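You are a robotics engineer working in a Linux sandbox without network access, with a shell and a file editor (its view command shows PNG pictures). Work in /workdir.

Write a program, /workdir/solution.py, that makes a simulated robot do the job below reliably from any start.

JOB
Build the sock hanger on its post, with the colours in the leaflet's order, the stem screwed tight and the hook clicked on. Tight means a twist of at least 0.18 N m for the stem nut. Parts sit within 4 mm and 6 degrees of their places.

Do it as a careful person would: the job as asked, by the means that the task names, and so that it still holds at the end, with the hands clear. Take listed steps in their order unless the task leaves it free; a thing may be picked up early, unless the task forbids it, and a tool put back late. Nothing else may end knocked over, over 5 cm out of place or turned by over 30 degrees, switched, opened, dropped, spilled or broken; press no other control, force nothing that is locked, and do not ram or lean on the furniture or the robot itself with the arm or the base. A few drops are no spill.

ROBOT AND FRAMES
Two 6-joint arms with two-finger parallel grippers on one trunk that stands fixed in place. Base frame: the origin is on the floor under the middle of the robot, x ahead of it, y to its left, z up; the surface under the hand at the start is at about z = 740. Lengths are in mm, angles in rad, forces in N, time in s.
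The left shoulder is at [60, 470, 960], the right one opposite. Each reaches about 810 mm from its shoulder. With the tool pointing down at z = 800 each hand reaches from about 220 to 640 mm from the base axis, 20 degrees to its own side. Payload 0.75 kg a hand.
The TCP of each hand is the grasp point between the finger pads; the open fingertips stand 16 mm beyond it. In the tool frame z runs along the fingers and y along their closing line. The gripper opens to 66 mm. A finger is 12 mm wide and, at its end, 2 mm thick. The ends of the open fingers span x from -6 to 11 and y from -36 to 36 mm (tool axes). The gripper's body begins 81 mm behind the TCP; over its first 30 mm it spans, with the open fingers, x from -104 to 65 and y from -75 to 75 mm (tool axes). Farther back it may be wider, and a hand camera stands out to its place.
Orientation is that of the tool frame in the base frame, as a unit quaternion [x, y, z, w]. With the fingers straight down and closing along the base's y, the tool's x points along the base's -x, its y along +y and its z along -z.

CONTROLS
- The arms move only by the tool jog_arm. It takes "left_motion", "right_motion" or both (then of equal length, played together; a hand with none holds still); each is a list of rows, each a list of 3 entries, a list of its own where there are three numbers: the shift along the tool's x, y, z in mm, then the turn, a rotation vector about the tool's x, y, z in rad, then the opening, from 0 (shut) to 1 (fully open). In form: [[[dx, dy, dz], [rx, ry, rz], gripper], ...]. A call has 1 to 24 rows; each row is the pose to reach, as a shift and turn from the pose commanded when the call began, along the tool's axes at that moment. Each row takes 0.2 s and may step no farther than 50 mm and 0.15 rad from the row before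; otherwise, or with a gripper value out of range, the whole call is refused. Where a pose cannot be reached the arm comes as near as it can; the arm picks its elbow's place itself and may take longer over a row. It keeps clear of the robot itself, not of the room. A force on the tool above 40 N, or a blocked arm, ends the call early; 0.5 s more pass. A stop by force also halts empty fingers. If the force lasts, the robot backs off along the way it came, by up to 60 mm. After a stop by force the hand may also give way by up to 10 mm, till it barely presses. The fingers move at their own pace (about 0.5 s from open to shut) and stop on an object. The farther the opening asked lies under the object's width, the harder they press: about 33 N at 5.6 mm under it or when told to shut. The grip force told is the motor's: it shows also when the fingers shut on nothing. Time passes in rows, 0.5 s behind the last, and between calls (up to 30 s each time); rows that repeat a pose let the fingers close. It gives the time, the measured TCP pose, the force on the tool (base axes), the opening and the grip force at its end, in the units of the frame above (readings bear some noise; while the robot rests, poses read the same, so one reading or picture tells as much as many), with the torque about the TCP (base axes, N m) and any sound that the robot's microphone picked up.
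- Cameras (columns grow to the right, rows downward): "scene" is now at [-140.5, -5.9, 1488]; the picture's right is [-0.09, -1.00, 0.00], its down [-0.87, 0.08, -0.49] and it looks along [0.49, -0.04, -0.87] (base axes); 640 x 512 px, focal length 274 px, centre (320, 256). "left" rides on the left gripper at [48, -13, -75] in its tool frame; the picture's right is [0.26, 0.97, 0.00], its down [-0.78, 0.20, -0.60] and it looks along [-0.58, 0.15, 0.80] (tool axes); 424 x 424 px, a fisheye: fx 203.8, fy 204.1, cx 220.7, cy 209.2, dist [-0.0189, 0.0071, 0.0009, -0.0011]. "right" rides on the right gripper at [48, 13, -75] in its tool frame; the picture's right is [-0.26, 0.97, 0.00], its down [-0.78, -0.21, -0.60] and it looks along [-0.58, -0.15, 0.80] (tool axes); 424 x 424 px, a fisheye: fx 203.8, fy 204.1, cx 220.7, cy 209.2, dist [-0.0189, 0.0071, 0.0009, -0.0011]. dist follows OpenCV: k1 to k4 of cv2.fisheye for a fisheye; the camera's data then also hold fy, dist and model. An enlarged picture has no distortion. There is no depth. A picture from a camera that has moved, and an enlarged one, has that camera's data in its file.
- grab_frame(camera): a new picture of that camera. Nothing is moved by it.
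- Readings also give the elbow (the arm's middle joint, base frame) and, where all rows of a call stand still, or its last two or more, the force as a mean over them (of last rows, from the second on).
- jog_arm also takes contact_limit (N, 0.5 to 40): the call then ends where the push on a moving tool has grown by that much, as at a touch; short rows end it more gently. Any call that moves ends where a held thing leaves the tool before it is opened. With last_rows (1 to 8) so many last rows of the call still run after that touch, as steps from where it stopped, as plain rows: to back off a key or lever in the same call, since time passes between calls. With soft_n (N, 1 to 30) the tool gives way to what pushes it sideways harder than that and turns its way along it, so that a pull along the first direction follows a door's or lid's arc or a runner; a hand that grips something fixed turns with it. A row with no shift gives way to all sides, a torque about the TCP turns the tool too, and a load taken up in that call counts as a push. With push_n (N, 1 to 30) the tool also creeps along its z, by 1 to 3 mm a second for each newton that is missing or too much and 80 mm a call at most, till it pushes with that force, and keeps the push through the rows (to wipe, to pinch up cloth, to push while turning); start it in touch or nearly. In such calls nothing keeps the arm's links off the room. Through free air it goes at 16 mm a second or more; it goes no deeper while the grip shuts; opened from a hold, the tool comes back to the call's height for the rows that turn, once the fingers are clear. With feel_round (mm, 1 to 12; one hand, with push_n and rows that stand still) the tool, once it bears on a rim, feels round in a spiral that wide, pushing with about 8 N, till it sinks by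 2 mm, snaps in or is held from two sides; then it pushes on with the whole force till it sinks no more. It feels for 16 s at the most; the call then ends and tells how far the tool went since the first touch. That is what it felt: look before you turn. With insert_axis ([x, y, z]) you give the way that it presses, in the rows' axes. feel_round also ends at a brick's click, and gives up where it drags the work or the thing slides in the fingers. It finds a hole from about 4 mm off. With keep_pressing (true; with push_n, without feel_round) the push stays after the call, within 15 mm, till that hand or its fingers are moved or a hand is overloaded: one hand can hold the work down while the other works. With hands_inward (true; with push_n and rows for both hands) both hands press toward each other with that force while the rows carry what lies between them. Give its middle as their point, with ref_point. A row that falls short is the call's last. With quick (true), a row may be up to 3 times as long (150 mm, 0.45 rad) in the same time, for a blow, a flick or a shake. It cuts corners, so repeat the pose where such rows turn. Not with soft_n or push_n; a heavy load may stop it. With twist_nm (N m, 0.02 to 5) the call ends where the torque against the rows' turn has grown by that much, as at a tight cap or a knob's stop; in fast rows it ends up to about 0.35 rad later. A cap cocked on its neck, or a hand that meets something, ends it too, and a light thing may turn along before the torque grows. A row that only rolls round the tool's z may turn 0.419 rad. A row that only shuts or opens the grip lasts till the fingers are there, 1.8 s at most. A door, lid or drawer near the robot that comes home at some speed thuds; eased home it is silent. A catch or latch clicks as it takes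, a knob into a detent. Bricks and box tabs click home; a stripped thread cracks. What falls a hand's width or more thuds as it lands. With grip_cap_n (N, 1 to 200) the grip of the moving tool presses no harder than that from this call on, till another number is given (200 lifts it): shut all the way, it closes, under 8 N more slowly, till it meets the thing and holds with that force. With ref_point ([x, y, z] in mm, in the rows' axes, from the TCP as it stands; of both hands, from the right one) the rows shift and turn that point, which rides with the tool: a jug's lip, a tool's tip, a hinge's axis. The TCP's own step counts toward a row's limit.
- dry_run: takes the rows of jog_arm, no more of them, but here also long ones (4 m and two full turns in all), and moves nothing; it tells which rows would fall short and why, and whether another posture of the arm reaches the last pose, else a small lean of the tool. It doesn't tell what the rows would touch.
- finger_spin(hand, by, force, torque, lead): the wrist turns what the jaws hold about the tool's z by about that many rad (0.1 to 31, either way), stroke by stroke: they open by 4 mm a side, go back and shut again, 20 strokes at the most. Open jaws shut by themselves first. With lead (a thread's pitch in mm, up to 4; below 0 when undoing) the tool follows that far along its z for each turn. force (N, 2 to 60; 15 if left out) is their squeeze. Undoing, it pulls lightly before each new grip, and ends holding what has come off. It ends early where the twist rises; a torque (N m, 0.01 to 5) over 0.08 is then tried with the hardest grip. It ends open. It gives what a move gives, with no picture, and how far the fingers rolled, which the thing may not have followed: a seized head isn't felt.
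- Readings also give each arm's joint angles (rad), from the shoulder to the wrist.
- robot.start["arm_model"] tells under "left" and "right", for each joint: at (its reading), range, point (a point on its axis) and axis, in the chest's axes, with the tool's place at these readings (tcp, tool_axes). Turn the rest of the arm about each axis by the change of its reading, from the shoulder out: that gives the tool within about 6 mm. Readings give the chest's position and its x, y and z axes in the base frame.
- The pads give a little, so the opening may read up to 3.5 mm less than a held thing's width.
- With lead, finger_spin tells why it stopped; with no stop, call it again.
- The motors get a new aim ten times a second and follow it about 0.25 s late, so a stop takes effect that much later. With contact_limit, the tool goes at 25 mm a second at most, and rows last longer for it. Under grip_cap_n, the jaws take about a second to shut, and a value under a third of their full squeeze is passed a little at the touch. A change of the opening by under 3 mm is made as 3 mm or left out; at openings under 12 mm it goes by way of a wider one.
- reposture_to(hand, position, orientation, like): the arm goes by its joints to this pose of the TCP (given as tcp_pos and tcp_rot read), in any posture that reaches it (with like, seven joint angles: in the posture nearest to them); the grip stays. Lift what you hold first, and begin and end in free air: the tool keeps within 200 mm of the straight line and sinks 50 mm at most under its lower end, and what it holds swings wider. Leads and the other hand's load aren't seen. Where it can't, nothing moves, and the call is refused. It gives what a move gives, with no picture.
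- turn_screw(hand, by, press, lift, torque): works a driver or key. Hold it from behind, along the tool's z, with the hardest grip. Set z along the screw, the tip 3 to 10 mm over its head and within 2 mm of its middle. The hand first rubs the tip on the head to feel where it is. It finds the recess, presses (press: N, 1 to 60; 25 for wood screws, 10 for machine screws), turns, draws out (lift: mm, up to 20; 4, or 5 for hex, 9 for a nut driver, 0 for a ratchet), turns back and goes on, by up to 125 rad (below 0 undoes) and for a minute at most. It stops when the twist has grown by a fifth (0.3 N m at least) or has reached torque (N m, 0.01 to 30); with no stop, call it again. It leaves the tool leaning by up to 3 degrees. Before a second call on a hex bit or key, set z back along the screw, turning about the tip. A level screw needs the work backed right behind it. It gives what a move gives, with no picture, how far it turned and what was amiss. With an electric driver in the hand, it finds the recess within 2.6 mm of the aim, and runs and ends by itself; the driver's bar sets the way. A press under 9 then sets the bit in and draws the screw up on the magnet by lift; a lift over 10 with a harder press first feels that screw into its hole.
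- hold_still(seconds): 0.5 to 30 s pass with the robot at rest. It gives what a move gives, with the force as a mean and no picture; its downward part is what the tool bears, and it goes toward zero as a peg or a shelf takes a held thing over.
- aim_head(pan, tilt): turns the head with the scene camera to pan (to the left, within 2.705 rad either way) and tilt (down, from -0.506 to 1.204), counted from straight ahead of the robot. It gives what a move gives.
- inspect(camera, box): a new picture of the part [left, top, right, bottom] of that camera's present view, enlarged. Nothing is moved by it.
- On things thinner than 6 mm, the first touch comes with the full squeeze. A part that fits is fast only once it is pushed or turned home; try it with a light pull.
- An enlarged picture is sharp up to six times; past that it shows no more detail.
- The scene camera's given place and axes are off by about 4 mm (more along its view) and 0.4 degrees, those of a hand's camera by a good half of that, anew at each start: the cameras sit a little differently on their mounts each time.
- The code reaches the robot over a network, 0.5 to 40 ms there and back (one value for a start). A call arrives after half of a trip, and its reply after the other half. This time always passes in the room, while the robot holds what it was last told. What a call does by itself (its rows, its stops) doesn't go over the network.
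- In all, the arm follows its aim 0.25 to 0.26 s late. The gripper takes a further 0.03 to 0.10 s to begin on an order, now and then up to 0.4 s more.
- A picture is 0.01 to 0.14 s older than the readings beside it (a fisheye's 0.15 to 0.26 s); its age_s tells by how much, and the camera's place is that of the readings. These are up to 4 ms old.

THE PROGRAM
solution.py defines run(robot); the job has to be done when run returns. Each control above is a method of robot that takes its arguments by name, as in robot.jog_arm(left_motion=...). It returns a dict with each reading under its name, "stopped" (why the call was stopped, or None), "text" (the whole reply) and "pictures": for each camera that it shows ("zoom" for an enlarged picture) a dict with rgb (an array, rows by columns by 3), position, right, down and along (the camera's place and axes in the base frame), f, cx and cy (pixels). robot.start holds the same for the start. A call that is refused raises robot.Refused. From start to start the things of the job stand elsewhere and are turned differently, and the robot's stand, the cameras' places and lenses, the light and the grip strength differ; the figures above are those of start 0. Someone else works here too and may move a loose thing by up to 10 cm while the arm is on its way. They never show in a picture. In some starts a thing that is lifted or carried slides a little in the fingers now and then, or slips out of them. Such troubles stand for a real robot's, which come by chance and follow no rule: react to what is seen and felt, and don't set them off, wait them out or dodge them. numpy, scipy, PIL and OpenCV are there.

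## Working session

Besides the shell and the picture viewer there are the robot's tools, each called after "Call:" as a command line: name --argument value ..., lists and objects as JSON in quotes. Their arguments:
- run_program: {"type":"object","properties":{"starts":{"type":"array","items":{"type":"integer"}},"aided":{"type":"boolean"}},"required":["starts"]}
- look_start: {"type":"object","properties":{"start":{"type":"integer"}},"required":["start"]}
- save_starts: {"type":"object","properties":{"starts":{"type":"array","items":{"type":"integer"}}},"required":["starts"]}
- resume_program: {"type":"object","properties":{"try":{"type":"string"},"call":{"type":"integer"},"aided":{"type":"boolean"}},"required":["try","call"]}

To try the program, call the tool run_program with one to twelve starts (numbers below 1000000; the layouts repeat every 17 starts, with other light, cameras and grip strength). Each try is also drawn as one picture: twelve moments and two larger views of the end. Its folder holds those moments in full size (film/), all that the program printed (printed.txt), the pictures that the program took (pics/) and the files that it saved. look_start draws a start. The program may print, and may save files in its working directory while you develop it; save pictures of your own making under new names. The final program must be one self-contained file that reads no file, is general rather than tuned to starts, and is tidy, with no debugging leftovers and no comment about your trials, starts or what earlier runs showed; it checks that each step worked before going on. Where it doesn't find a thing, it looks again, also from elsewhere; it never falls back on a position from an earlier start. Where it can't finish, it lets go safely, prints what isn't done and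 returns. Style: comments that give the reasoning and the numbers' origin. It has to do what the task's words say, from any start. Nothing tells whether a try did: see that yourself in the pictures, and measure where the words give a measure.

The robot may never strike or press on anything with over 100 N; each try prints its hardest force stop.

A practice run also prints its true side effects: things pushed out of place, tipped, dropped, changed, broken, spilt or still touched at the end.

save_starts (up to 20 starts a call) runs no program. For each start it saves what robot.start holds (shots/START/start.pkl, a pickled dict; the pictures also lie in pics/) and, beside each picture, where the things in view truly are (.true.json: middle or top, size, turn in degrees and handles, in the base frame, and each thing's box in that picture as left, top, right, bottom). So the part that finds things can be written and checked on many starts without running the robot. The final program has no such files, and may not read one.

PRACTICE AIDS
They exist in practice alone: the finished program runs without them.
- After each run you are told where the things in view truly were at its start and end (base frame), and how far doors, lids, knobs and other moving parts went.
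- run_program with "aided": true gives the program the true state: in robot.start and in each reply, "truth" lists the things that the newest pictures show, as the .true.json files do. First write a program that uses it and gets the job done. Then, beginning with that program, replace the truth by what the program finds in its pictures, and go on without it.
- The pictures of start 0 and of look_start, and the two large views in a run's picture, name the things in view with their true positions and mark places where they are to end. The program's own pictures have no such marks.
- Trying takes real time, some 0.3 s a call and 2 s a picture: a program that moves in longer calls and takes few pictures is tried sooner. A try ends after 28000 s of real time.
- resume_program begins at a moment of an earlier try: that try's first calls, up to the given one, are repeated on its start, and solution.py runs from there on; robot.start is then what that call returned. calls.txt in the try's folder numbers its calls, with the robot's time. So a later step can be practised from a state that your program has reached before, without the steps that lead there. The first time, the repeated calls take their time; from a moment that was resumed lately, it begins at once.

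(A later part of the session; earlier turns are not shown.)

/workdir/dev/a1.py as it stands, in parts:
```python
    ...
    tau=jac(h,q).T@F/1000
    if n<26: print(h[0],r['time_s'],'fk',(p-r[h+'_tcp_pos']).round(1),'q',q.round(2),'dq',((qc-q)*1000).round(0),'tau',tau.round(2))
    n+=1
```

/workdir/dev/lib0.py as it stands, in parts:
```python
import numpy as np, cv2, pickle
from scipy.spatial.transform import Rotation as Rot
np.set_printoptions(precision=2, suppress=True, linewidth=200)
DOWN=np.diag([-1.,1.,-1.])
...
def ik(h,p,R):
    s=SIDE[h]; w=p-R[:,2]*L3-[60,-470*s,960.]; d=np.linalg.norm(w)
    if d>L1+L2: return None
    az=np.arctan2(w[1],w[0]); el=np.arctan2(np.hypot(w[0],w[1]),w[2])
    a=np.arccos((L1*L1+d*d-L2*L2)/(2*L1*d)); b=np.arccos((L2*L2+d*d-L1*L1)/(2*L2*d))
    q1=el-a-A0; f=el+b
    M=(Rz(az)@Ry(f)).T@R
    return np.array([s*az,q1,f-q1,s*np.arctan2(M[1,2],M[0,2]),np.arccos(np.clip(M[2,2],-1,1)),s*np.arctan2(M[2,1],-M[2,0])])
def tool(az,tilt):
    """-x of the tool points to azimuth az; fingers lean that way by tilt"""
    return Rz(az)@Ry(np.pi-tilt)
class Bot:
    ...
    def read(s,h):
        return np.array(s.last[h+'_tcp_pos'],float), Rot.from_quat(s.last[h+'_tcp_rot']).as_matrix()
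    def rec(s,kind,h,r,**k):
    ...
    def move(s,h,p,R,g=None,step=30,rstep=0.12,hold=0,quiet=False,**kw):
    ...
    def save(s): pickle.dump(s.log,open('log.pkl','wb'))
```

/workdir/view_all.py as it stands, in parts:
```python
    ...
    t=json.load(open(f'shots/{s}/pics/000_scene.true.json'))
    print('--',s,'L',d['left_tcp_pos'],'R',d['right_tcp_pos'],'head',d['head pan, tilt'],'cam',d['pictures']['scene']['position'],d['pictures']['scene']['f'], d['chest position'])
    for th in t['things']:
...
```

View /workdir/pics/m.png

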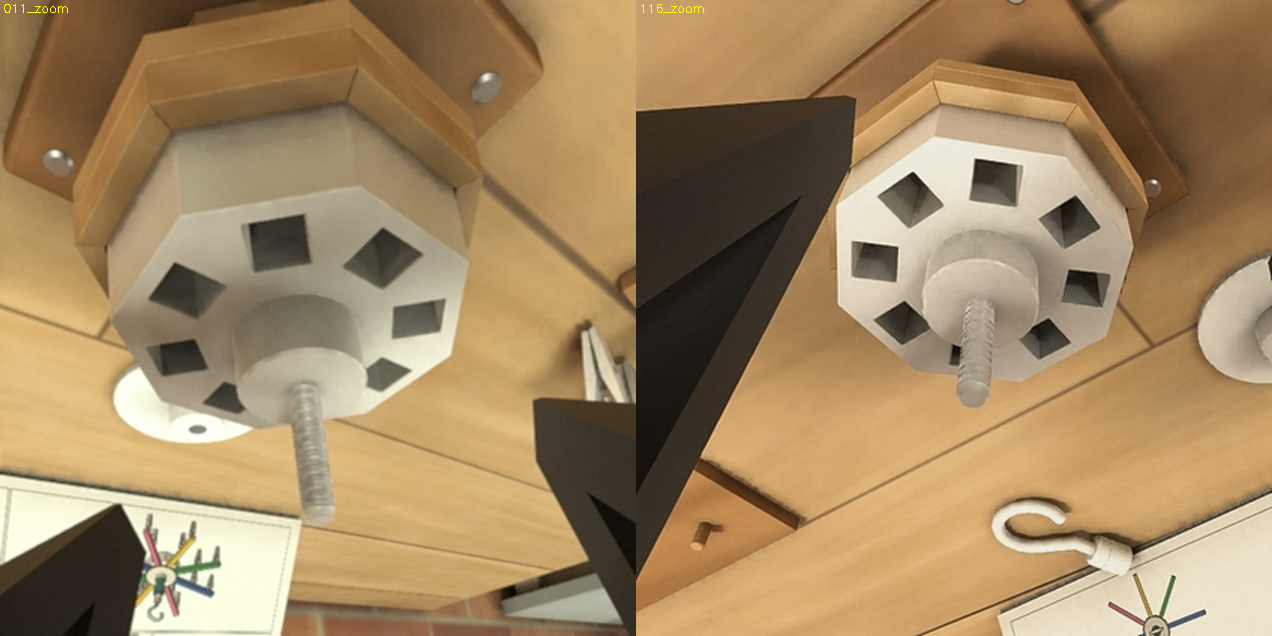

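```bash
mkdir -p /workdir/src; cd /workdir; cat > src/a_geometry.py <<'EOF'
import itertools

import cv2
import numpy as np
from scipy.spatial.transform import Rotation

DEG = np.pi / 180
EX, EY, EZ = np.eye(3)


# ---------------------------------------------------------------------------
# Poses: 4 x 4 matrices, mm and rad
# ---------------------------------------------------------------------------

def unit(v):
    v = np.asarray(v, float)
    return v / np.maximum(np.linalg.norm(v, axis=-1, keepdims=True), 1e-12)


def norm(v):
    return float(np.linalg.norm(v))


def wrap(angle):
    return (angle + np.pi) % (2 * np.pi) - np.pi


def shift(x=0.0, y=0.0, z=0.0):
    T = np.eye(4)
    T[:3, 3] = x, y, z
    return T


def rot_x(a):
    c, s = np.cos(a), np.sin(a)
    return np.array([[1, 0, 0, 0], [0, c, -s, 0], [0, s, c, 0], [0, 0, 0, 1.0]])


def rot_y(a):
    c, s = np.cos(a), np.sin(a)
    return np.array([[c, 0, s, 0], [0, 1, 0, 0], [-s, 0, c, 0], [0, 0, 0, 1.0]])


def rot_z(a):
    c, s = np.cos(a), np.sin(a)
    return np.array([[c, -s, 0, 0], [s, c, 0, 0], [0, 0, 1, 0], [0, 0, 0, 1.0]])


def pose(R, p):
    T = np.eye(4)
    T[:3, :3], T[:3, 3] = R, p
    return T


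def inv(T):
    return pose(T[:3, :3].T, -T[:3, :3].T @ T[:3, 3])


def apply(T, P):
    return np.asarray(P, float) @ T[:3, :3].T + T[:3, 3]


def rotvec(R):
    return cv2.Rodrigues(np.ascontiguousarray(R[:3, :3]))[0].ravel()


def rotmat(v):
    return cv2.Rodrigues(np.array(v, float))[0]


def nudged(T, d):
    """T shifted by d[:3] and turned by d[3:] about its own origin, in the outer frame's axes."""
    return pose(rotmat(d[3:]) @ T[:3, :3], T[:3, 3] + d[:3])


def gap(A, B):
    """The nudge that takes pose A to pose B."""
    return np.r_[B[:3, 3] - A[:3, 3], Rotation.from_matrix(B[:3, :3] @ A[:3, :3].T).as_rotvec()]


def heading(v):
    return float(np.arctan2(v[1], v[0]))


def polar(r, angle, z=0.0):
    return np.array([r * np.cos(angle), r * np.sin(angle), z])
EOF
cat > src/b_vision.py <<'EOF'


# ---------------------------------------------------------------------------
# Shapes: convex solids (for hiding and clearance) with the edges that a camera sees
# ---------------------------------------------------------------------------

CREASE, OUTLINE, HOLE = 0, 1, 2


class Shape:
    def __init__(self, colour, spacing=1.5):
        self.colour, self.spacing = colour, spacing
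        self.solids = []                      # planes (normal, offset): inside is n.x <= offset
        self.sharp = np.zeros((0, 9))         # point, tangent, way into a hole (zero if none)
        self.round = np.zeros((0, 7))         # axis point, axis, radius: outline depends on the view
        self.corners = np.zeros((0, 3))

    def _along(self, a, b):
        n = max(2, int(norm(b - a) / self.spacing))
        return a + np.outer(np.linspace(0, 1, n + 2)[1:-1], b - a), np.tile(unit(b - a), (n, 1))

    def line(self, a, b, into=(0, 0, 0)):
        P, T = self._along(np.asarray(a, float), np.asarray(b, float))
        self.sharp = np.vstack([self.sharp, np.c_[P, T, np.tile(into, (len(P), 1))]])
        return self

    def ring(self, r, z, frame=np.eye(4), hole=False):
        a = np.linspace(0, 2 * np.pi, max(12, int(2 * np.pi * r / self.spacing)), endpoint=False)
        out = np.c_[np.cos(a), np.sin(a), 0 * a]
        R = frame[:3, :3].T
        rows = np.c_[apply(frame, r * out + z * EZ), np.cross(EZ, out) @ R, -out @ R * hole]
        self.sharp = np.vstack([self.sharp, rows])
        return self

    def solid(self, points):
        points = np.asarray(points, float)
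        planes = np.unique(ConvexHull(points).equations.round(5), axis=0)
        self.solids.append(planes * [1, 1, 1, -1])
        self.corners = np.vstack([self.corners, points])
        return self

    def prism(self, outline, z0, z1, frame=np.eye(4), edges="bts"):
        """A convex prism; edges names those to be seen: bottom, top, sides."""
        low, high = (apply(frame, np.c_[outline, np.full(len(outline), z)]) for z in (z0, z1))
        for i in range(len(low)):
            for key, a, b in (("b", low[i - 1], low[i]), ("t", high[i - 1], high[i]),
                              ("s", low[i], high[i])):
                if key in edges:
                    self.line(a, b)
        return self.solid(np.vstack([low, high]))

    def box(self, x, y, z, frame=np.eye(4), edges="bts"):
        outline = [(x[0], y[0]), (x[1], y[0]), (x[1], y[1]), (x[0], y[1])]
        return self.prism(outline, z[0], z[1], frame, edges)

    def rod(self, a, b, r):
        P, T = self._along(np.asarray(a, float), np.asarray(b, float))
        self.round = np.vstack([self.round, np.c_[P, T, np.full(len(P), r)]])
        return self

    def cylinder(self, r, z0, z1, frame=np.eye(4), edges="bts"):
        self.prism(polygon(20, r), z0, z1, frame, "")
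        for key, z in (("b", z0), ("t", z1)):
            if key in edges:
                self.ring(r, z, frame)
        if "s" in edges:
            self.rod(apply(frame, z0 * EZ), apply(frame, z1 * EZ), r)
        return self

    def blocks(self, eye, P, grow=0.0, beyond=False):
        """Which sight lines from eye to the points (or on past them) meet the shape."""
        hit = np.zeros(len(P), bool)
        for planes in self.solids:
            room = planes[:, 3] + grow - planes[:, :3] @ eye
            rate = (P - eye) @ planes[:, :3].T
            t = room / np.where(np.abs(rate) < 1e-9, 1e-9, rate)
            enter = np.where(rate <= -1e-9, t, 0).max(1)
            leave = np.where(rate > -1e-9, t, np.inf).min(1)
            hit |= enter < (leave if beyond else np.minimum(leave, 1))
        return hit

    def distance(self, P):
        """A lower bound of each point's distance from the shape, below 0 inside it."""
        return np.min([(P @ s[:, :3].T - s[:, 3]).max(1) for s in self.solids], axis=0)

    def edges(self, eye):
        """Edge points seen from eye: place, way across the edge (outward), and kind."""
        C, A, r = self.round[:, :3], self.round[:, 3:6], self.round[:, 6:]
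        to_eye = eye - C - A * ((eye - C) * A).sum(1, keepdims=True)
        k = np.minimum(r / np.maximum(np.linalg.norm(to_eye, axis=1, keepdims=True), 1e-6), 0.9)
        near, side = C + r * k * unit(to_eye), r * np.sqrt(1 - k * k) * np.cross(A, unit(to_eye))
        P = np.vstack([self.sharp[:, :3], near + side, near - side])
        tangent = np.vstack([self.sharp[:, 3:6], A, A])
        into = np.vstack([self.sharp[:, 6:], 0 * A, 0 * A])
        across = np.cross(tangent, unit(P - eye))
        seen = ~self.blocks(eye, P, -0.15) & (np.linalg.norm(across, axis=1) > 0.25)
        P, across, into = P[seen], unit(across[seen]), into[seen]
        ahead, behind = (self.blocks(eye, P + s * across, beyond=True) for s in (0.7, -0.7))
        kind = np.where(into.any(1), HOLE, np.where(ahead != behind, OUTLINE, CREASE))
        turn = np.where(kind == HOLE, (across * into).sum(1) > 0, ahead)
        return P, np.where(turn[:, None], -across, across), kind


def polygon(n, r, start=0.0):
    a = start + np.arange(n) * 2 * np.pi / n
    return r * np.c_[np.cos(a), np.sin(a)]


# ---------------------------------------------------------------------------
# Pictures
# ---------------------------------------------------------------------------

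# Chroma as (ln R/G, ln B/G), which shading leaves alone, and how far it may stray.
CHROMA = {"blue": (-0.60, 0.45, 0.33), "green": (-0.70, -0.65, 0.30), "yellow": (0.17, -1.35, 0.30),
          "pink": (0.62, 0.25, 0.27), "teal": (-1.05, -0.05, 0.36), "white": (0.05, -0.12, 0.19),
          "brown": (0.42, -0.55, 0.25)}


class View:
    """A distortion-free picture; camera is its pose (right, down, along) in the frame in use."""

    def __init__(self, picture):
        self.rgb = np.asarray(picture["rgb"], np.float32)
        self.f = float(picture["f"])
        self.centre = np.array([picture["cx"], picture["cy"]], float) - 0.5
        axes = np.array([picture[k] for k in ("right", "down", "along")], float).T
        self.camera = pose(Rotation.from_matrix(axes).as_matrix(), picture["position"])
        self.size = np.array(self.rgb.shape[1::-1])
        self.smooth = cv2.GaussianBlur(self.rgb, (0, 0), 0.9)
        self._likeness = {}

    def project(self, P):
        Q = apply(inv(self.camera), P)
        return self.f * Q[..., :2] / np.maximum(Q[..., 2:], 1e-3) + self.centre

    def on_level(self, uv, z):
        """Where the pixels' sight lines meet the level z."""
        flat = (np.asarray(uv, float) - self.centre) / self.f
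        way = np.concatenate([flat, np.ones_like(flat[..., :1])], -1) @ self.camera[:3, :3].T
        return self.camera[:3, 3] + way * (z - self.camera[2, 3]) / way[..., 2:]

    def inside(self, uv, margin=3):
        return ((uv >= margin) & (uv < self.size - 1 - margin)).all(-1)

    def likeness(self, colour):
        """Per pixel, 0 to 1: how much it looks like that colour."""
        if colour not in self._likeness:
            grey = self.smooth.max(2)
            dark = 1 / (1 + (grey / 62) ** 6)
            if colour == "black":
                like = dark
            else:
                a, b, width = CHROMA[colour]
                L = np.log(self.smooth + 6)
                d2 = (L[..., 0] - L[..., 1] - a) ** 2 + (L[..., 2] - L[..., 1] - b) ** 2
                like = 1 / (1 + (d2 / width ** 2) ** 2) * (1 - dark if colour == "white" else 1)
            self._likeness[colour] = like.astype(np.float32)
        return self._likeness[colour]


def sample(image, uv):
    uv = uv.astype(np.float32)
    return cv2.remap(image, uv[..., 0], uv[..., 1], cv2.INTER_LINEAR, borderMode=cv2.BORDER_REPLICATE)


# ---------------------------------------------------------------------------
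# Fitting a shape's edges to pictures
# ---------------------------------------------------------------------------

class Trace:
    """The shape's visible edge points in one view, and the picture's edges across each of them."""

    def __init__(self, shape, T, view, hiders):
        eye = view.camera[:3, 3]
        P, across, kind = shape.edges(apply(inv(T), eye))
        W = apply(T, P)
        keep = view.inside(view.project(W)) & (apply(inv(view.camera), W)[:, 2] > 15)
        for other, at in hiders:
            keep &= ~other.blocks(apply(inv(at), eye), apply(inv(at), W), other.halo)
        self.view, self.colour = view, shape.colour
        self.P, self.kind, W, across = P[keep], kind[keep], W[keep], across[keep] @ T[:3, :3].T
        self.uv = view.project(W)
        along = unit(view.project(W + 0.1 * unit(np.cross(across, W - eye))) - self.uv)
        self.normal = along[:, ::-1] * [1, -1]
        self.normal *= np.sign(((view.project(W + 0.1 * across) - self.uv) * self.normal).sum(1))[:, None]
        self.along = along

    def search(self, reach):
        """Find the colour steps within reach pixels, each with a weight for how well it suits."""
        s = np.arange(-reach - 4, reach + 5)
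        line = self.uv[:, None] + s[:, None] * self.normal[:, None]
        rgb = sum(sample(self.view.smooth, line + k * self.along[:, None]) for k in (-2, 0, 2)) / 3
        step = (rgb[:, 2:] - rgb[:, :-2]) / 2
        strength = np.linalg.norm(step, axis=2)
        before, at, after = strength[:, 2:-4], strength[:, 3:-3], strength[:, 4:-2]
        peak = (at >= before) & (at > after)
        self.offset = s[4:-4] + 0.5 * (before - after) / np.minimum(before - 2 * at + after, -1e-6) * peak
        contrast = at / (np.linalg.norm(rgb[:, 4:-4], axis=2) + 30)
        like = sample(self.view.likeness(self.colour), line)
        inner, outer = like[:, 1:-7], like[:, 7:-1]
        kind = self.kind[:, None]
        suits = np.where(kind == OUTLINE, inner * (1 - 0.8 * outer),
                         np.where(kind == HOLE, outer * (step[:, 3:-3].sum(2) > 0), 0.6 * inner * outer))
        full = np.where(kind == CREASE, 0.012, 0.025)     # contrast per pixel of a clear edge
        self.weight = peak * suits * contrast ** 2 / (contrast ** 2 + full ** 2)

    def residuals(self, T, sigma):
        """Per point: how far its edge lies off, how sure that is, and the effect of a nudge of T."""
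        camera = self.view.camera
        W = apply(T, self.P)
        Q = apply(inv(camera), W)
        moved = ((self.view.project(W) - self.uv) * self.normal).sum(1)
        off = self.offset - moved[:, None]
        w = self.weight * np.exp(-0.5 * (off / sigma) ** 2)
        total = w.sum(1)
        slope = np.c_[self.normal, -(self.normal * Q[:, :2]).sum(1) / Q[:, 2]] * self.view.f / Q[:, 2:]
        slope = slope @ camera[:3, :3].T
        return ((w * off).sum(1) / (total + 1e-9), total / (total + 0.2),
                np.c_[slope, np.cross(W - T[:3, 3], slope)])

    def best_shifts(self, reach, count):
        """The picture shifts, up to reach pixels, that lay the most edge points on fitting edges."""
        k = 3                                             # a third of the size is fine enough here
        small = lambda image: cv2.resize(image, None, fx=1 / k, fy=1 / k, interpolation=cv2.INTER_AREA)
        like = small(self.view.likeness(self.colour))
        light = np.log(small(self.view.smooth).mean(2) + 10)
        n = int(reach / k) + 1
        slopes = [[np.pad(g, n + 1) for g in np.gradient(cv2.GaussianBlur(image, (0, 0), 1.0))[::-1]]
                  for image in (like, light)]
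        like = np.pad(cv2.dilate(like, np.ones((3, 3))), n + 1)
        score = np.zeros((2 * n + 1, 2 * n + 1))
        for (u, v), (nu, nv), kind in zip(((self.uv - 1) / k).round().astype(int) + 1, self.normal, self.kind):
            part = np.s_[v:v + 2 * n + 1, u:u + 2 * n + 1]
            gu, gv = slopes[kind != OUTLINE]
            rise = gu[part] * nu + gv[part] * nv
            if kind == OUTLINE:
                score += np.clip(-rise / 0.15, -0.3, 1)
            elif kind == HOLE:
                score += np.clip(rise / 0.10, -0.3, 1) * like[part]
            else:
                score += 0.2 * np.clip(np.abs(rise) / 0.03, 0, 1) * like[part]
        v, u = np.nonzero(score == cv2.dilate(score, np.ones((5, 5))))
        order = np.argsort(-score[v, u])[:count]
        return [k * np.array([u[i] - n, v[i] - n], float) for i in order]


class Fit:
    """A fitted pose, the share of edge points that lie on picture edges, and the pose's covariance."""

    def __init__(self, T, score=0.0, points=0, cov=np.eye(6) * 1e6):
        self.T, self.score, self.points, self.cov = T, score, points, cov


def spread(mm, deg, T=np.eye(4)):
    """A covariance from standard deviations along and about the axes of T."""
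    B = np.kron(np.eye(2), T[:3, :3])
    return B @ np.diag(np.r_[np.broadcast_to(mm, 3), np.broadcast_to(deg, 3) * DEG] ** 2.0) @ B.T


def refine(shape, T, views, guess, cov, hiders=(), sigmas=(8, 4, 2, 1.2)):
    """Pull T onto the pictures' edges, with a window that narrows, held by a guess with covariance cov."""
    prior = np.linalg.inv(cov)
    for sigma in sigmas:
        traces = [t for t in (Trace(shape, T, v, hiders) for v in views) if len(t.P) > 5]
        if not traces:
            return Fit(T)
        for trace in traces:
            trace.search(int(3 * sigma) + 2)
        for _ in range(5):
            H, g = prior.copy(), prior @ gap(T, guess)
            for trace in traces:
                off, sure, J = trace.residuals(T, sigma)
                # Errors along an edge go together: a view counts as some 40 independent points.
                w = sure * min(1.0, 40 / len(off)) / (0.5 * sigma) ** 2
                H += J.T @ (J * w[:, None])
                g += J.T @ (w * off)
            T = nudged(T, np.linalg.solve(H, g))
    sure = np.concatenate([t.residuals(T, sigma)[1][t.kind != CREASE] for t in traces])
    return Fit(T, float(sure.sum() / (len(sure) + 5)), len(sure), np.linalg.inv(H))


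def locate(shape, guess, cov, views, hiders=(), reach=0.0, tries=3):
    """Like refine, but first looks up to reach mm round the guess in the first view."""
    view, starts = views[0], [guess]
    trace = Trace(shape, guess, view, hiders)
    if reach and len(trace.P) > 5:
        middle = apply(guess, trace.P.mean(0))
        per_px = apply(inv(view.camera), middle)[2] / view.f
        starts = [shift(*view.camera[:3, :2] @ s * per_px) @ guess
                  for s in trace.best_shifts(reach / per_px, tries)]
    return max((refine(shape, T, views, guess, cov, hiders) for T in starts), key=lambda fit: fit.score)
EOF
sed -i 's/^from scipy.spatial.transform import Rotation/from scipy.spatial import ConvexHull\nfrom scipy.spatial.transform import Rotation/' src/a_geometry.py
sed -i 's/def __init__(self, colour, spacing=1.5):/def __init__(self, colour, spacing=1.5, halo=1.0):/; s/self.colour, self.spacing = colour, spacing$/self.colour, self.spacing = colour, spacing\n        self.halo = halo                      # margin by which it hides what lies behind it/' src/b_vision.py
cat > dev/base.py <<'EOF'
import glob, pickle, json, sys, time
for _f in sorted(glob.glob('/workdir/src/[a-y]_*.py')): exec(compile(open(_f).read(),_f,'exec'))
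np.set_printoptions(precision=2, suppress=True, linewidth=200)
def draw(view, items, hiders=(), sc=1):
    im=view.rgb.astype(np.uint8)[:,:,::-1].copy()
    if sc!=1: im=cv2.resize(im,None,fx=sc,fy=sc,interpolation=cv2.INTER_CUBIC)
    for shape,T in items:
        t=Trace(shape,T,view,hiders)
        for (u,v),k in zip((t.uv+0.5)*sc-0.5,t.kind):
            cv2.circle(im,(int(u*16),int(v*16)),12,[(255,0,0),(0,0,255),(0,255,0)][k],-1,cv2.LINE_AA,4)
    return im
def sheet(ims,cols,out='/workdir/pics/m.png',sc=1):
    ims=[cv2.resize(i,None,fx=sc,fy=sc,interpolation=cv2.INTER_AREA) for i in ims] if sc!=1 else ims
    H=max(i.shape[0] for i in ims);W=max(i.shape[1] for i in ims); rows=(len(ims)+cols-1)//cols
    g=np.zeros((rows*H,cols*W,3),np.uint8)
    for k,i in enumerate(ims): g[k//cols*H:k//cols*H+i.shape[0],k%cols*W:k%cols*W+i.shape[1]]=i
    cv2.imwrite(out,g)
def label(im,t):
    cv2.putText(im,t,(3,16),0,0.55,(0,0,0),3); cv2.putText(im,t,(3,16),0,0.55,(0,255,255),1); return im
def reading(r,h): return pose(Rotation.from_quat(r[h+'_tcp_rot']).as_matrix(), r[h+'_tcp_pos'])
def fmt(d): return '%s mm %s deg'%(np.round(d[:3],2),np.round(d[3:]/DEG,2))
def measure(make, x0, data, iters=4, sigma=1.5, hiders=None):
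    """data: list of [views, T]; shape parameters x and poses are fitted together"""
    x=np.array(x0,float)
    for it in range(iters):
        S=make(x); A=np.eye(len(x))*1e-2; b=np.zeros(len(x))
        for n,d in enumerate(data):
            hd=hiders[n] if hiders else ()
            f=refine(S,d[1],d[0],d[1],d[2] if len(d)>2 else spread(10,10),hd,sigmas=(4,2,sigma)); d[1]=f.T
            Js=[];Gs=[];es=[];ws=[]
            for v in d[0]:
                t=Trace(S,f.T,v,hd)
                if len(t.P)<5: continue
                t.search(10); off,sure,J=t.residuals(f.T,sigma*(2 if it<iters-2 else 1))
                G=np.zeros((len(off),len(x)))
                for k in range(len(x)):
                    y=x.copy(); y[k]+=0.01
                    P2=make(y).edges(apply(inv(f.T),v.camera[:3,3]))[0] if False else CACHE(make,y).edges(apply(inv(f.T),v.camera[:3,3]))[0]
                    from scipy.spatial import cKDTree
                    dd,ii=cKDTree(P2).query(t.P); dP=(P2[ii]-t.P)/0.01; dP[dd>0.05]=0
                    G[:,k]=((dP@f.T[:3,:3].T)*J[:,:3]).sum(1)
                Js.append(J);Gs.append(G);es.append(off);ws.append(sure)
            J=np.vstack(Js);G=np.vstack(Gs);e=np.concatenate(es);w=np.concatenate(ws)[:,None]
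            Hp=np.linalg.inv(J.T@(J*w)+np.linalg.inv(d[2] if len(d)>2 else spread(10,10)))
            A+=G.T@(G*w)-G.T@(J*w)@Hp@J.T@(G*w); b+=G.T@(w[:,0]*e)-G.T@(J*w)@Hp@J.T@(w[:,0]*e)
        x+=np.linalg.solve(A,b)
    print('x',x,'sd',np.sqrt(np.diag(np.linalg.inv(A))))
    return x
_c={}
def CACHE(make,y):
    k=(id(make),tuple(y))
    if k not in _c: _c[k]=make(y)
    return _c[k]
EOF
cat > dev/a2.py <<'EOF'
exec(open('dev/base.py').read())
def make(x):
    rs,w,w2,rb,hb,rt,ht,dep=x
    S=Shape('white')
    S.prism(polygon(8,41/np.cos(22.5*DEG),22.5*DEG),-dep,0,edges='ts')
    S.cylinder(rb,0,hb); S.cylinder(rt,hb,ht,edges='st')
    for k in range(8):
        c=apply(rot_z(k*45*DEG),[(rs-w,-w2,0),(rs+w,-w2,0),(rs+w,w2,0),(rs-w,w2,0)])
        for i in range(4): S.line(c[i-1],c[i],unit(c.mean(0)-(c[i-1]+c[i])/2))
    return S
x0=[29,5.8,5.8,15,14,3.5,47,20]
S=make(x0)
L=[e for e in pickle.load(open('runs/004_start0/log.pkl','rb')) if e['kind']=='pic']
H=shift(430,0,824); ims=[]; data=[]
for e in L:
    v=View(e['pic']); t=time.time()
    f=locate(S,H,spread(15,6),[v],reach=25)
    print(e['h'],'%.2f %d'%(f.score,f.points),fmt(gap(H,f.T)),'%.2f'%(time.time()-t))
    ims.append(label(draw(v,[(S,f.T)]),'%.2f'%f.score))
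    if f.score>0.45: data.append([[v],f.T])
sheet(ims[1:7],3)
x=measure(make,x0,data,6)
EOF
python3 dev/a2.py
```

```text
Traceback (most recent call last):
  File "/workdir/dev/a2.py", line 17, in <module>
    f=locate(S,H,spread(15,6),[v],reach=25)
  File "/workdir/src/b_vision.py", line 291, in locate
    for s in trace.best_shifts(reach / per_px, tries)]
             ~~~~~~~~~~~~~~~~~^^^^^^^^^^^^^^^^^^^^^^^
  File "/workdir/src/b_vision.py", line 235, in best_shifts
    gu, gv = slopes[kind != OUTLINE]
             ~~~~~~^^^^^^^^^^^^^^^^^
TypeError: list indices must be integers or slices, not numpy.bool
```

View /workdir/pics/m.png

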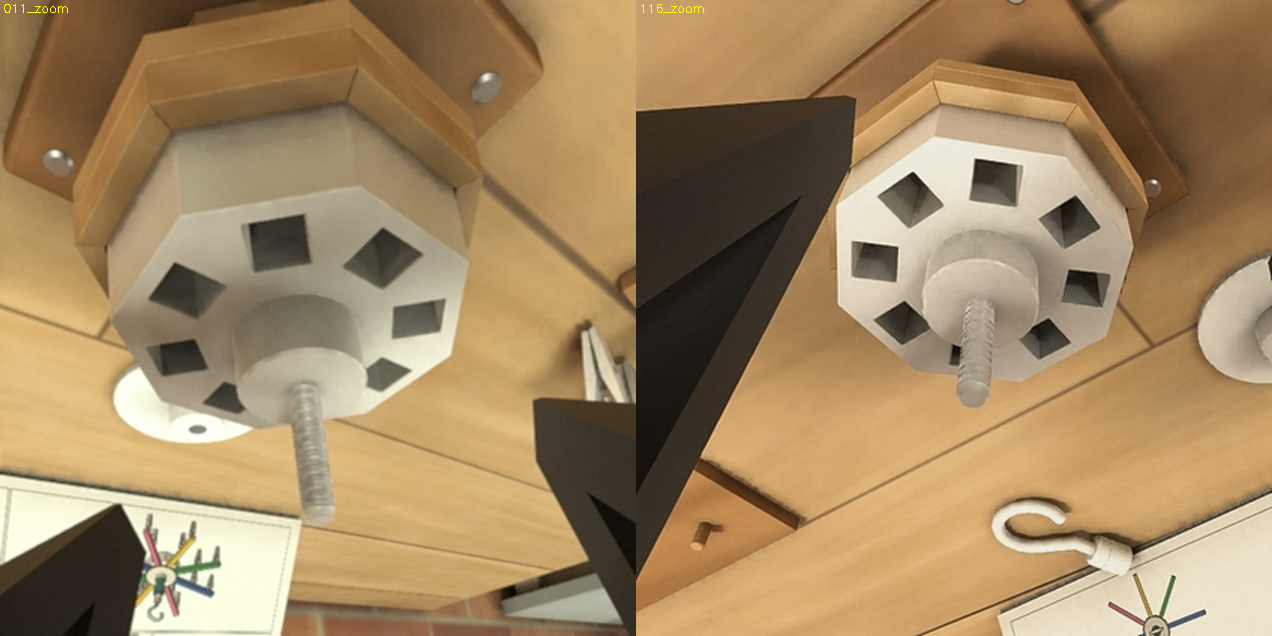

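```bash
cd /workdir; sed -i 's/slopes\[kind != OUTLINE\]/slopes[int(kind != OUTLINE)]/' src/b_vision.py; python3 dev/a2.py
```

```text
scene 0.68 354 [-6.61 -1.14 -2.95] mm [ 0.28 -0.19  0.07] deg 0.12
right 0.58 355 [-0.78 -3.41  1.08] mm [ 1.94  1.24 -1.81] deg 0.10
right 0.58 355 [ 1.3  -6.48  0.57] mm [ 1.7   1.06 -2.12] deg 0.09
right 0.61 351 [-1.98 -0.1   1.57] mm [ 2.49  1.35 -1.22] deg 0.09
right 0.63 352 [ 1.79 -1.66  5.2 ] mm [ 2.19  1.11 -1.72] deg 0.09
right 0.62 351 [-2.89 -3.58 -1.9 ] mm [ 1.78  0.87 -1.4 ] deg 0.10
right 0.56 355 [-3.92 -3.64 -5.06] mm [ 1.27  1.24 -1.08] deg 0.10
right 0.59 355 [ 4.02 -4.04  4.53] mm [ 1.83  1.3  -1.88] deg 0.09
right 0.48 376 [ 0.56 -4.15  1.05] mm [ 1.91  1.11 -1.78] deg 0.09
right 0.34 354 [ 8.2   6.26 -8.23] mm [-1.17 -5.07 -5.04] deg 0.09
right 0.61 360 [  2.04 -14.13  -4.31] mm [ 0.46  1.45 -2.52] deg 0.08
right 0.59 359 [ -0.23 -10.76  -4.2 ] mm [ 0.87  1.67 -2.16] deg 0.09
right 0.57 357 [-0.49 -9.68 -2.37] mm [ 1.39  1.65 -2.19] deg 0.09
right 0.00 0 [0. 0. 0.] mm [0. 0. 0.] deg 0.00
left 0.63 356 [ 1.44  3.85 -3.83] mm [-1.05  1.75  0.26] deg 0.08
left 0.63 354 [ 7.17  7.45 -4.29] mm [-0.36  1.17  1.12] deg 0.09
left 0.63 358 [-3.62  1.29 -2.77] mm [-1.38  2.08 -0.33] deg 0.09
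left 0.63 354 [0.19 0.91 0.29] mm [-1.79  2.22 -0.28] deg 0.08
left 0.51 354 [-1.89  5.54 -5.74] mm [-0.7   2.12 -0.09] deg 0.09
left 0.68 355 [ 2.03  9.42 -7.16] mm [0.18 1.69 1.2 ] deg 0.08
left 0.61 358 [ 4.33 -2.12  3.95] mm [-2.3   1.15 -0.22] deg 0.08
left 0.63 354 [-2.86  1.63  1.49] mm [-1.55  2.21  0.11] deg 0.08
left 0.61 353 [-4.45  2.38 -0.37] mm [-1.82  1.88  0.14] deg 0.09
left 0.67 363 [18.78  9.4   3.06] mm [-1.12 -0.79  2.23] deg 0.09
left 0.68 367 [16.38 10.4   0.9 ] mm [-0.52 -0.21  2.28] deg 0.09
left 0.32 353 [10.97  0.17 -7.38] mm [-0.85  4.47  1.86] deg 0.09
left 0.00 0 [0. 0. 0.] mm [0. 0. 0.] deg 0.00
x [30.55  6.25  6.28 15.91 14.37  3.86 47.97 20.  ] sd [ 0.01  0.01  0.01  0.01  0.02  0.01  0.04 10.  ]
```

```bash
cd /workdir; sed -i 's/^x0=.*/x0=[30.55,6.27,6.27,15.9,14.4,3.86,48,20]/; s/sheet(ims\[1:7\],3)/sheet([ims[i] for i in (2,6,10,14,19,23)],3)/' dev/a2.py; python3 dev/a2.py
```

```text
scene 0.81 387 [-2.92 -1.09 -7.12] mm [0.19 0.02 0.05] deg 0.11
right 0.75 383 [-0.64 -3.29  1.06] mm [ 1.7   1.58 -1.73] deg 0.09
right 0.74 382 [ 1.44 -6.48  0.61] mm [ 1.59  1.41 -1.95] deg 0.09
right 0.79 378 [-1.8   0.11  1.44] mm [ 1.87  1.55 -1.31] deg 0.10
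right 0.77 381 [ 1.92 -1.27  5.05] mm [ 1.77  1.37 -1.65] deg 0.09
right 0.73 379 [-2.38 -3.46 -2.18] mm [ 1.49  1.52 -1.56] deg 0.10
right 0.75 383 [-3.87 -3.69 -5.11] mm [ 1.26  1.76 -1.13] deg 0.10
right 0.79 385 [ 4.06 -3.82  4.28] mm [ 1.6   1.35 -1.92] deg 0.10
right 0.55 407 [ 1.33 -3.06 -0.28] mm [ 1.46  1.16 -1.9 ] deg 0.09
right 0.39 403 [ 0.73 -1.16  1.53] mm [ 1.42  1.22 -1.66] deg 0.10
right 0.75 384 [  2.7  -13.38  -4.82] mm [ 0.4   1.62 -2.35] deg 0.09
right 0.74 384 [  0.1  -10.37  -4.48] mm [ 0.71  1.9  -2.09] deg 0.09
right 0.74 382 [-0.2  -9.41 -2.52] mm [ 1.07  2.08 -1.96] deg 0.10
right 0.00 0 [0. 0. 0.] mm [0. 0. 0.] deg 0.00
left 0.79 383 [ 1.6   3.75 -3.87] mm [-0.79  2.03  0.27] deg 0.10
left 0.78 386 [ 7.3   7.41 -4.28] mm [-0.25  1.44  1.07] deg 0.10
left 0.79 384 [-3.32  1.16 -3.04] mm [-1.35  2.65 -0.45] deg 0.10
left 0.79 385 [ 0.26  0.36 -0.13] mm [-1.59  2.32 -0.32] deg 0.09
left 0.64 382 [-1.49  5.42 -6.03] mm [-0.58  2.58  0.04] deg 0.10
left 0.78 386 [ 2.28  9.41 -7.56] mm [0.11 2.23 1.2 ] deg 0.09
left 0.79 385 [ 4.37 -2.37  3.73] mm [-2.06  1.24 -0.2 ] deg 0.10
left 0.72 382 [-2.91 -0.97 -0.79] mm [-1.63  2.58 -0.33] deg 0.09
left 0.80 380 [-4.16  1.8  -1.02] mm [-1.71  2.43 -0.14] deg 0.09
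left 0.77 386 [19.11  8.72  2.61] mm [-0.71 -0.52  2.25] deg 0.09
left 0.77 395 [16.8   9.43  0.21] mm [-0.31  0.06  2.23] deg 0.09
left 0.35 376 [10.4   6.35 -4.41] mm [-0.2   3.18  1.36] deg 0.08
left 0.00 0 [0. 0. 0.] mm [0. 0. 0.] deg 0.00
x [30.55  6.25  6.28 15.91 14.37  3.85 48.06 20.  ] sd [ 0.01  0.01  0.01  0.01  0.02  0.01  0.04 10.  ]
```

View /workdir/pics/m.png

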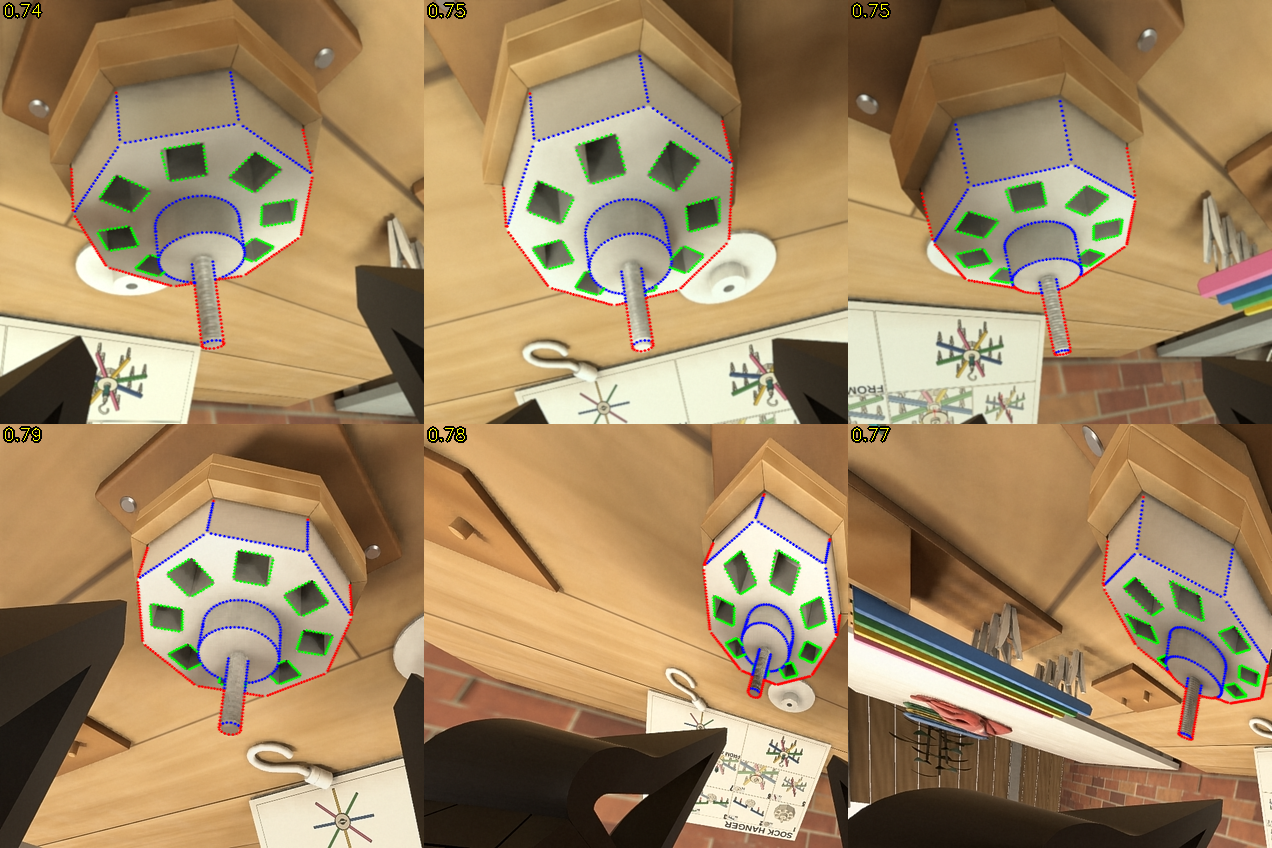

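```bash
cd /workdir; cat dev/lib0.py > solution.py; cat >> solution.py <<'EOF'
def run(robot):
    b=Bot(robot)
    b.move('left',[330,450,1000],DOWN,quiet=True)
    h='right'
    R=tool(50*D,15*D); p=np.array([390,-50,920.])
    def show(t):
        a,A=b.read(h); c,C=b.cmd[h]
        qc=ik(h,c,C); qa=ik(h,a,A)
        print(t,'at',(a-p).round(1),'cmd',(c-p).round(1),'dq',((qc-qa)*1000).round(0),'F',b.last[h+'_force'])
    b.move(h,p+[0,0,60],R,quiet=True); show('up')
    b.move(h,p,R,quiet=True); show('down')
    for i in range(3): b.last=robot.hold_still(seconds=1); show('still')
    for i in range(3): b.move(h,p,R,quiet=True); show('zero row')
    b.move(h,p+[0,0,60],R,quiet=True); show('up')
    for i in range(2): b.move(h,p+[0,0,60],R,quiet=True,hold=3); show('zero rows')
    b.move(h,p,R,quiet=True,hold=1); show('down hold1')
    b.move(h,p+[0,0,60],R,quiet=True,hold=1); show('up hold1')
    b.move(h,p,R,quiet=True,hold=4); show('down hold4')
    b.move(h,p+[0,0,60],R,quiet=True,step=4); show('up slow')
    b.move(h,p,R,quiet=True,step=4); show('down slow')
    for ax in range(3):
        for k in [1,2,3,5,8,12,11,10,8,5,0]:
            q=p.copy(); q[ax]-=k
            b.move(h,q,R,quiet=True); show('ax%d'%ax)
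    print(robot.dry_run(right_motion=[[[0,0,0],[0,0,0],1]]))
    r=robot.reposture_to(hand=h,position=list(p),orientation=list(Rot.from_matrix(R).as_quat())); b.last=r; show('repost'); print(r['text'][:300])
    b.save()
EOF
```

```text
(no output)
```

Call:
run_program --starts '[0]'

```text
start 0: the program ran to its end; ended at 52 s after 52 calls; force stops 0; side effects: none; picture: runs/005_start0/film.png
truly, at the start (base frame, mm): blue peg arm middle [375.0, 234.0, 785.0], turned -5.0 degrees; green peg arm middle [382.0, -327.0, 785.0], turned -5.0 degrees; yellow peg arm middle [383.0, 322.0, 785.0], turned -5.0 degrees; pink peg arm middle [374.0, -415.0, 785.0], turned -5.0 degrees; blue peg arm middle [386.0, -283.0, 785.0], turned -5.0 degrees; green peg arm middle [379.0, 278.0, 785.0], turned -5.0 degrees; yellow peg arm middle [378.0, -371.0, 785.0], turned -5.0 degrees; pink peg arm middle [372.0, 190.0, 785.0], turned -5.0 degrees; locking disc middle [576.0, 58.0, 749.0], turned -144.0 degrees; stem nut middle [301.0, -145.0, 754.0], turned 4.0 degrees; swivel hook middle [652.0, -121.0, 747.0], turned -64.0 degrees; eight-sided hub middle [430.0, 0.0, 831.0], turned -90.0 degrees; arm rack middle [352.0, 258.0, 774.0], turned -95.0 degrees; arm rack middle [355.0, -347.0, 774.0], turned -95.0 degrees; peg board middle [515.0, -310.0, 751.0], turned -90.0 degrees
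truly, at the end (base frame, mm): blue peg arm middle [375.0, 234.0, 785.0], turned -5.0 degrees; green peg arm middle [382.0, -327.0, 785.0], turned -5.0 degrees; yellow peg arm middle [383.0, 322.0, 785.0], turned -5.0 degrees; pink peg arm middle [374.0, -415.0, 785.0], turned -5.0 degrees; blue peg arm middle [386.0, -283.0, 785.0], turned -5.0 degrees; green peg arm middle [379.0, 278.0, 785.0], turned -5.0 degrees; yellow peg arm middle [378.0, -371.0, 785.0], turned -5.0 degrees; pink peg arm middle [372.0, 190.0, 785.0], turned -5.0 degrees; locking disc middle [576.0, 58.0, 749.0], turned -144.0 degrees; stem nut middle [301.0, -145.0, 754.0], turned 4.0 degrees; swivel hook middle [652.0, -121.0, 747.0], turned -64.0 degrees; eight-sided hub middle [430.0, 0.0, 831.0], turned -90.0 degrees; arm rack middle [352.0, 258.0, 774.0], turned -95.0 degrees; arm rack middle [355.0, -347.0, 774.0], turned -95.0 degrees; peg board middle [515.0, -310.0, 751.0], turned -90.0 degrees; leaflet middle [789.0, 6.0, 873.0], turned -87.0 degrees
 F [-6.7, -8.2, -1.3]
ax1 at [-0.8 -0.5  0.1] cmd [ 0. -2.  0.] dq [-3. -3.  5.  1. -3. -6.] F [-3.9, -4.7, -0.1]
ax1 at [-0.1 -1.  -0.1] cmd [ 0. -3.  0.] dq [-3. -6.  9.  1. -4. -6.] F [2.5, 3.5, 2.6]
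ax1 at [-0.5 -1.8 -1.1] cmd [ 0. -5.  0.] dq [ -5. -11.  14.   3.  -7.  -9.] F [4.6, 6.7, 2.0]
ax1 at [ 0.1 -4.9 -4.5] cmd [ 0. -8.  0.] dq [ -4. -19.  18.   1.  -9.  -6.] F [7.3, 8.5, 0.5]
ax1 at [  0.   -9.9 -10.6] cmd [  0. -12.   0.] dq [ -2. -29.  15.  -0.  -6.  -2.] F [10.7, 14.5, -0.9]
ax1 at [ -0.1 -10.  -10.4] cmd [  0. -11.   0.] dq [ -1. -26.  10.  -1.  -5.  -0.] F [7.8, 10.6, -3.2]
ax1 at [ -0.1 -10.  -10.2] cmd [  0. -10.   0.] dq [  0. -23.   6.  -1.  -4.   1.] F [3.4, 4.5, -4.4]
ax1 at [ -0.3 -10.2 -10.1] cmd [ 0. -8.  0.] dq [  2. -18.  -1.  -0.  -4.   1.] F [-1.1, -1.2, -5.5]
ax1 at [-1.5 -7.1 -7.4] cmd [ 0. -5.  0.] dq [  1. -10.  -7.  -2.  -2.  -1.] F [-3.2, -4.7, -5.1]
ax1 at [-0.2 -1.9  0. ] cmd [0. 0. 0.] dq [ 3.  3. -4. -3. -3.  2.] F [-9.0, -10.0, -0.9]
ax2 at [-0.2 -1.8  0.1] cmd [ 0.  0. -1.] dq [ 3.  4. -2. -3. -6.  1.] F [-6.6, -8.6, -0.3]
ax2 at [-0.1 -1.7 -0.7] cmd [ 0.  0. -2.] dq [ 3.  3. -0. -2. -7.  1.] F [-8.9, -10.8, -1.3]
ax2 at [ 0.  -1.5 -1.8] cmd [ 0.  0. -3.] dq [  2.   1.   4.  -1. -12.  -0.] F [-8.0, -10.7, -1.0]
ax2 at [ 1.  -0.2 -2.1] cmd [ 0.  0. -5.] dq [ 2.  2.  7. -2. -9. -1.] F [-1.4, -2.2, 3.1]
ax2 at [ 1.2  0.7 -2.8] cmd [ 0.  0. -8.] dq [ 2.  5.  8. -3. -6. -1.] F [1.7, 1.6, 4.8]
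ax2 at [ 1.   0.2 -6.4] cmd [  0.   0. -12.] dq [ 2.  8.  5. -3. -5. -0.] F [1.1, 2.0, 4.8]
ax2 at [ 1.   0.2 -6.9] cmd [  0.   0. -11.] dq [ 2.  6.  3. -3. -1. -0.] F [0.2, -0.4, 3.3]
ax2 at [ 0.7  0.4 -7.1] cmd [  0.   0. -10.] dq [ 1.  3.  4. -2. -2. -0.] F [-0.5, -0.9, 1.7]
ax2 at [ 0.3 -0.1 -7.3] cmd [ 0.  0. -8.] dq [ 1.  2. -1. -1.  1. -1.] F [-1.4, -2.5, 0.5]
ax2 at [-0.6 -1.4 -7.8] cmd [ 0.  0. -5.] dq [ 1. -1. -8. -2.  4. -1.] F [-3.2, -4.1, -0.7]
ax2 at [-1.4 -2.4 -7. ] cmd [0. 0. 0.] dq [  2.  -7. -10.  -3.   2.  -0.] F [-3.7, -5.9, -4.3]
{'stopped': None, 'text': 'every row is in reach', 'every row is in reach': '', 'pictures': {}}
repost at [-1.3 -3.6 -7.6] cmd [0. 0. 0.] dq [ 2. -8. -9.  1. -4. -4.] F [-7.7, -9.3, 0.2]
time_s: 52.0
left_tcp_pos: [327.9, 449.1, 999.7]
left_tcp_rot: [0.0, 1.0, -0.006, -0.002]
left_force: [1.9, -1.1, 0.1]
left_wrist_torque: [0.03, 0.02, -0.01]
left_grip_width: 66.0
left_grasp_force: 0.0
left_joint angles: [0.068, -0.272, 0.0, 2.065, 0.012, 1.354, 0.066]
left_elbow: [36.1, 471.9, 1265
```

```bash
cd /workdir; d=$(ls -d runs/* | tail -1); head -36 $d/printed.txt
```

```text
up at [-1.8 -1.7 59.8] cmd [ 0.  0. 60.] dq [-2.  3. -4.  4. -8. -6.] F [-8.3, -11.8, -3.6]
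down at [0.4 2.2 6.7] cmd [0. 0. 0.] dq [ -2.   4.  16.   0. -13.  -6.] F [1.1, 2.1, 4.3]
still at [0.2 2.1 5.7] cmd [0. 0. 0.] dq [ -2.   2.  15.  -1. -13.  -5.] F [1.2, 0.1, 5.0]
still at [0.1 2.1 5.3] cmd [0. 0. 0.] dq [ -2.   2.  14.  -1. -11.  -6.] F [1.1, 1.3, 3.4]
still at [0.2 1.9 4.7] cmd [0. 0. 0.] dq [-2.  2. 12. -1. -9. -5.] F [0.5, 0.5, 5.2]
zero row at [0.2 1.8 4.5] cmd [0. 0. 0.] dq [-1.  2. 11. -1. -9. -5.] F [0.4, 0.8, 3.9]
zero row at [0.1 1.8 4.3] cmd [0. 0. 0.] dq [ -2.   1.  12.   1. -10.  -5.] F [0.2, 0.5, 4.6]
zero row at [0.  1.8 4.1] cmd [0. 0. 0.] dq [-2.  1. 11.  1. -9. -5.] F [0.8, 0.1, 2.7]
up at [-2.3 -0.9 45.5] cmd [ 0.  0. 60.] dq [ -3. -18. -14.   1.   5.  -7.] F [0.8, 0.1, -5.5]
zero rows at [-1.9 -0.7 47.4] cmd [ 0.  0. 60.] dq [ -3. -18.  -9.   2.   1.  -7.] F [1.1, 0.4, -6.2]
zero rows at [-2.  -0.4 47.9] cmd [ 0.  0. 60.] dq [ -3. -18.  -7.   2.  -1.  -8.] F [0.7, 0.7, -5.9]
down hold1 at [0.5 2.6 4.2] cmd [0. 0. 0.] dq [-2. -0. 13.  0. -7. -6.] F [1.0, 1.8, 4.2]
up hold1 at [-1.8 -0.2 45. ] cmd [ 0.  0. 60.] dq [ -3. -22.  -9.   3.   3.  -6.] F [-0.2, 0.3, -7.4]
down hold4 at [0.3 2.3 4.7] cmd [0. 0. 0.] dq [-2.  2. 12. -0. -7. -3.] F [-0.4, 2.2, 3.8]
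up slow at [-0.8  0.2 46. ] cmd [ 0.  0. 60.] dq [ -2. -27.   2.   1.  -5.  -4.] F [2.4, 2.1, -6.8]
down slow at [0.3 1.2 5.3] cmd [0. 0. 0.] dq [-1.  5.  8. -1. -7.  0.] F [0.7, 2.1, 5.2]
ax0 at [0.2 1.1 4.9] cmd [-1.  0.  0.] dq [ 1.  3. 10. -1. -7.  2.] F [1.5, 1.6, 4.6]
ax0 at [0.  0.5 3.7] cmd [-2.  0.  0.] dq [ 4. -0. 13. -4. -9.  3.] F [2.2, 1.9, 3.9]
ax0 at [-0.8 -0.3  1.7] cmd [-3.  0.  0.] dq [ 5. -2.  9. -3. -7.  4.] F [4.2, 4.2, 2.1]
ax0 at [-3.2  0.   0. ] cmd [-5.  0.  0.] dq [ 4. -6. 11. -3. -9.  3.] F [4.6, 5.3, 2.1]
ax0 at [-7.1  0.6 -3.1] cmd [-8.  0.  0.] dq [  1. -12.  11.  -2.  -8.  -1.] F [6.7, 8.6, 1.5]
ax0 at [-12.3   0.3  -8.2] cmd [-12.   0.   0.] dq [ -1. -19.   6.   1.  -4.  -3.] F [10.6, 12.7, -0.8]
ax0 at [-12.4   0.2  -8.2] cmd [-11.   0.   0.] dq [ -3. -16.   2.   2.  -2.  -5.] F [5.0, 5.8, -2.5]
ax0 at [-12.3   0.2  -8.1] cmd [-10.   0.   0.] dq [ -4. -15.  -1.   2.  -1.  -7.] F [0.7, 0.7, -4.5]
ax0 at [-11.3  -0.5  -8. ] cmd [-8.  0.  0.] dq [ -5. -12.  -5.   1.  -2.  -5.] F [-3.0, -2.5, -4.6]
ax0 at [-7.1 -0.9 -4.8] cmd [-5.  0.  0.] dq [-3. -5. -7.  3.  1. -5.] F [-6.3, -7.7, -2.6]
ax0 at [-0.9 -0.7  0. ] cmd [0. 0. 0.] dq [-1.  3. -6.  1.  1. -3.] F [-8.6, -11.1, -1.5]
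ax1 at [-0.8 -0.6  0. ] cmd [ 0. -1.  0.] dq [-2.  0. -0.  1. -1. -5.] F [-6.7, -8.2, -1.3]
ax1 at [-0.8 -0.5  0.1] cmd [ 0. -2.  0.] dq [-3. -3.  5.  1. -3. -6.] F [-3.9, -4.7, -0.1]
ax1 at [-0.1 -1.  -0.1] cmd [ 0. -3.  0.] dq [-3. -6.  9.  1. -4. -6.] F [2.5, 3.5, 2.6]
ax1 at [-0.5 -1.8 -1.1] cmd [ 0. -5.  0.] dq [ -5. -11.  14.   3.  -7.  -9.] F [4.6, 6.7, 2.0]
ax1 at [ 0.1 -4.9 -4.5] cmd [ 0. -8.  0.] dq [ -4. -19.  18.   1.  -9.  -6.] F [7.3, 8.5, 0.5]
ax1 at [  0.   -9.9 -10.6] cmd [  0. -12.   0.] dq [ -2. -29.  15.  -0.  -6.  -2.] F [10.7, 14.5, -0.9]
ax1 at [ -0.1 -10.  -10.4] cmd [  0. -11.   0.] dq [ -1. -26.  10.  -1.  -5.  -0.] F [7.8, 10.6, -3.2]
ax1 at [ -0.1 -10.  -10.2] cmd [  0. -10.   0.] dq [  0. -23.   6.  -1.  -4.   1.] F [3.4, 4.5, -4.4]
ax1 at [ -0.3 -10.2 -10.1] cmd [ 0. -8.  0.] dq [  2. -18.  -1.  -0.  -4.   1.] F [-1.1, -1.2, -5.5]
```

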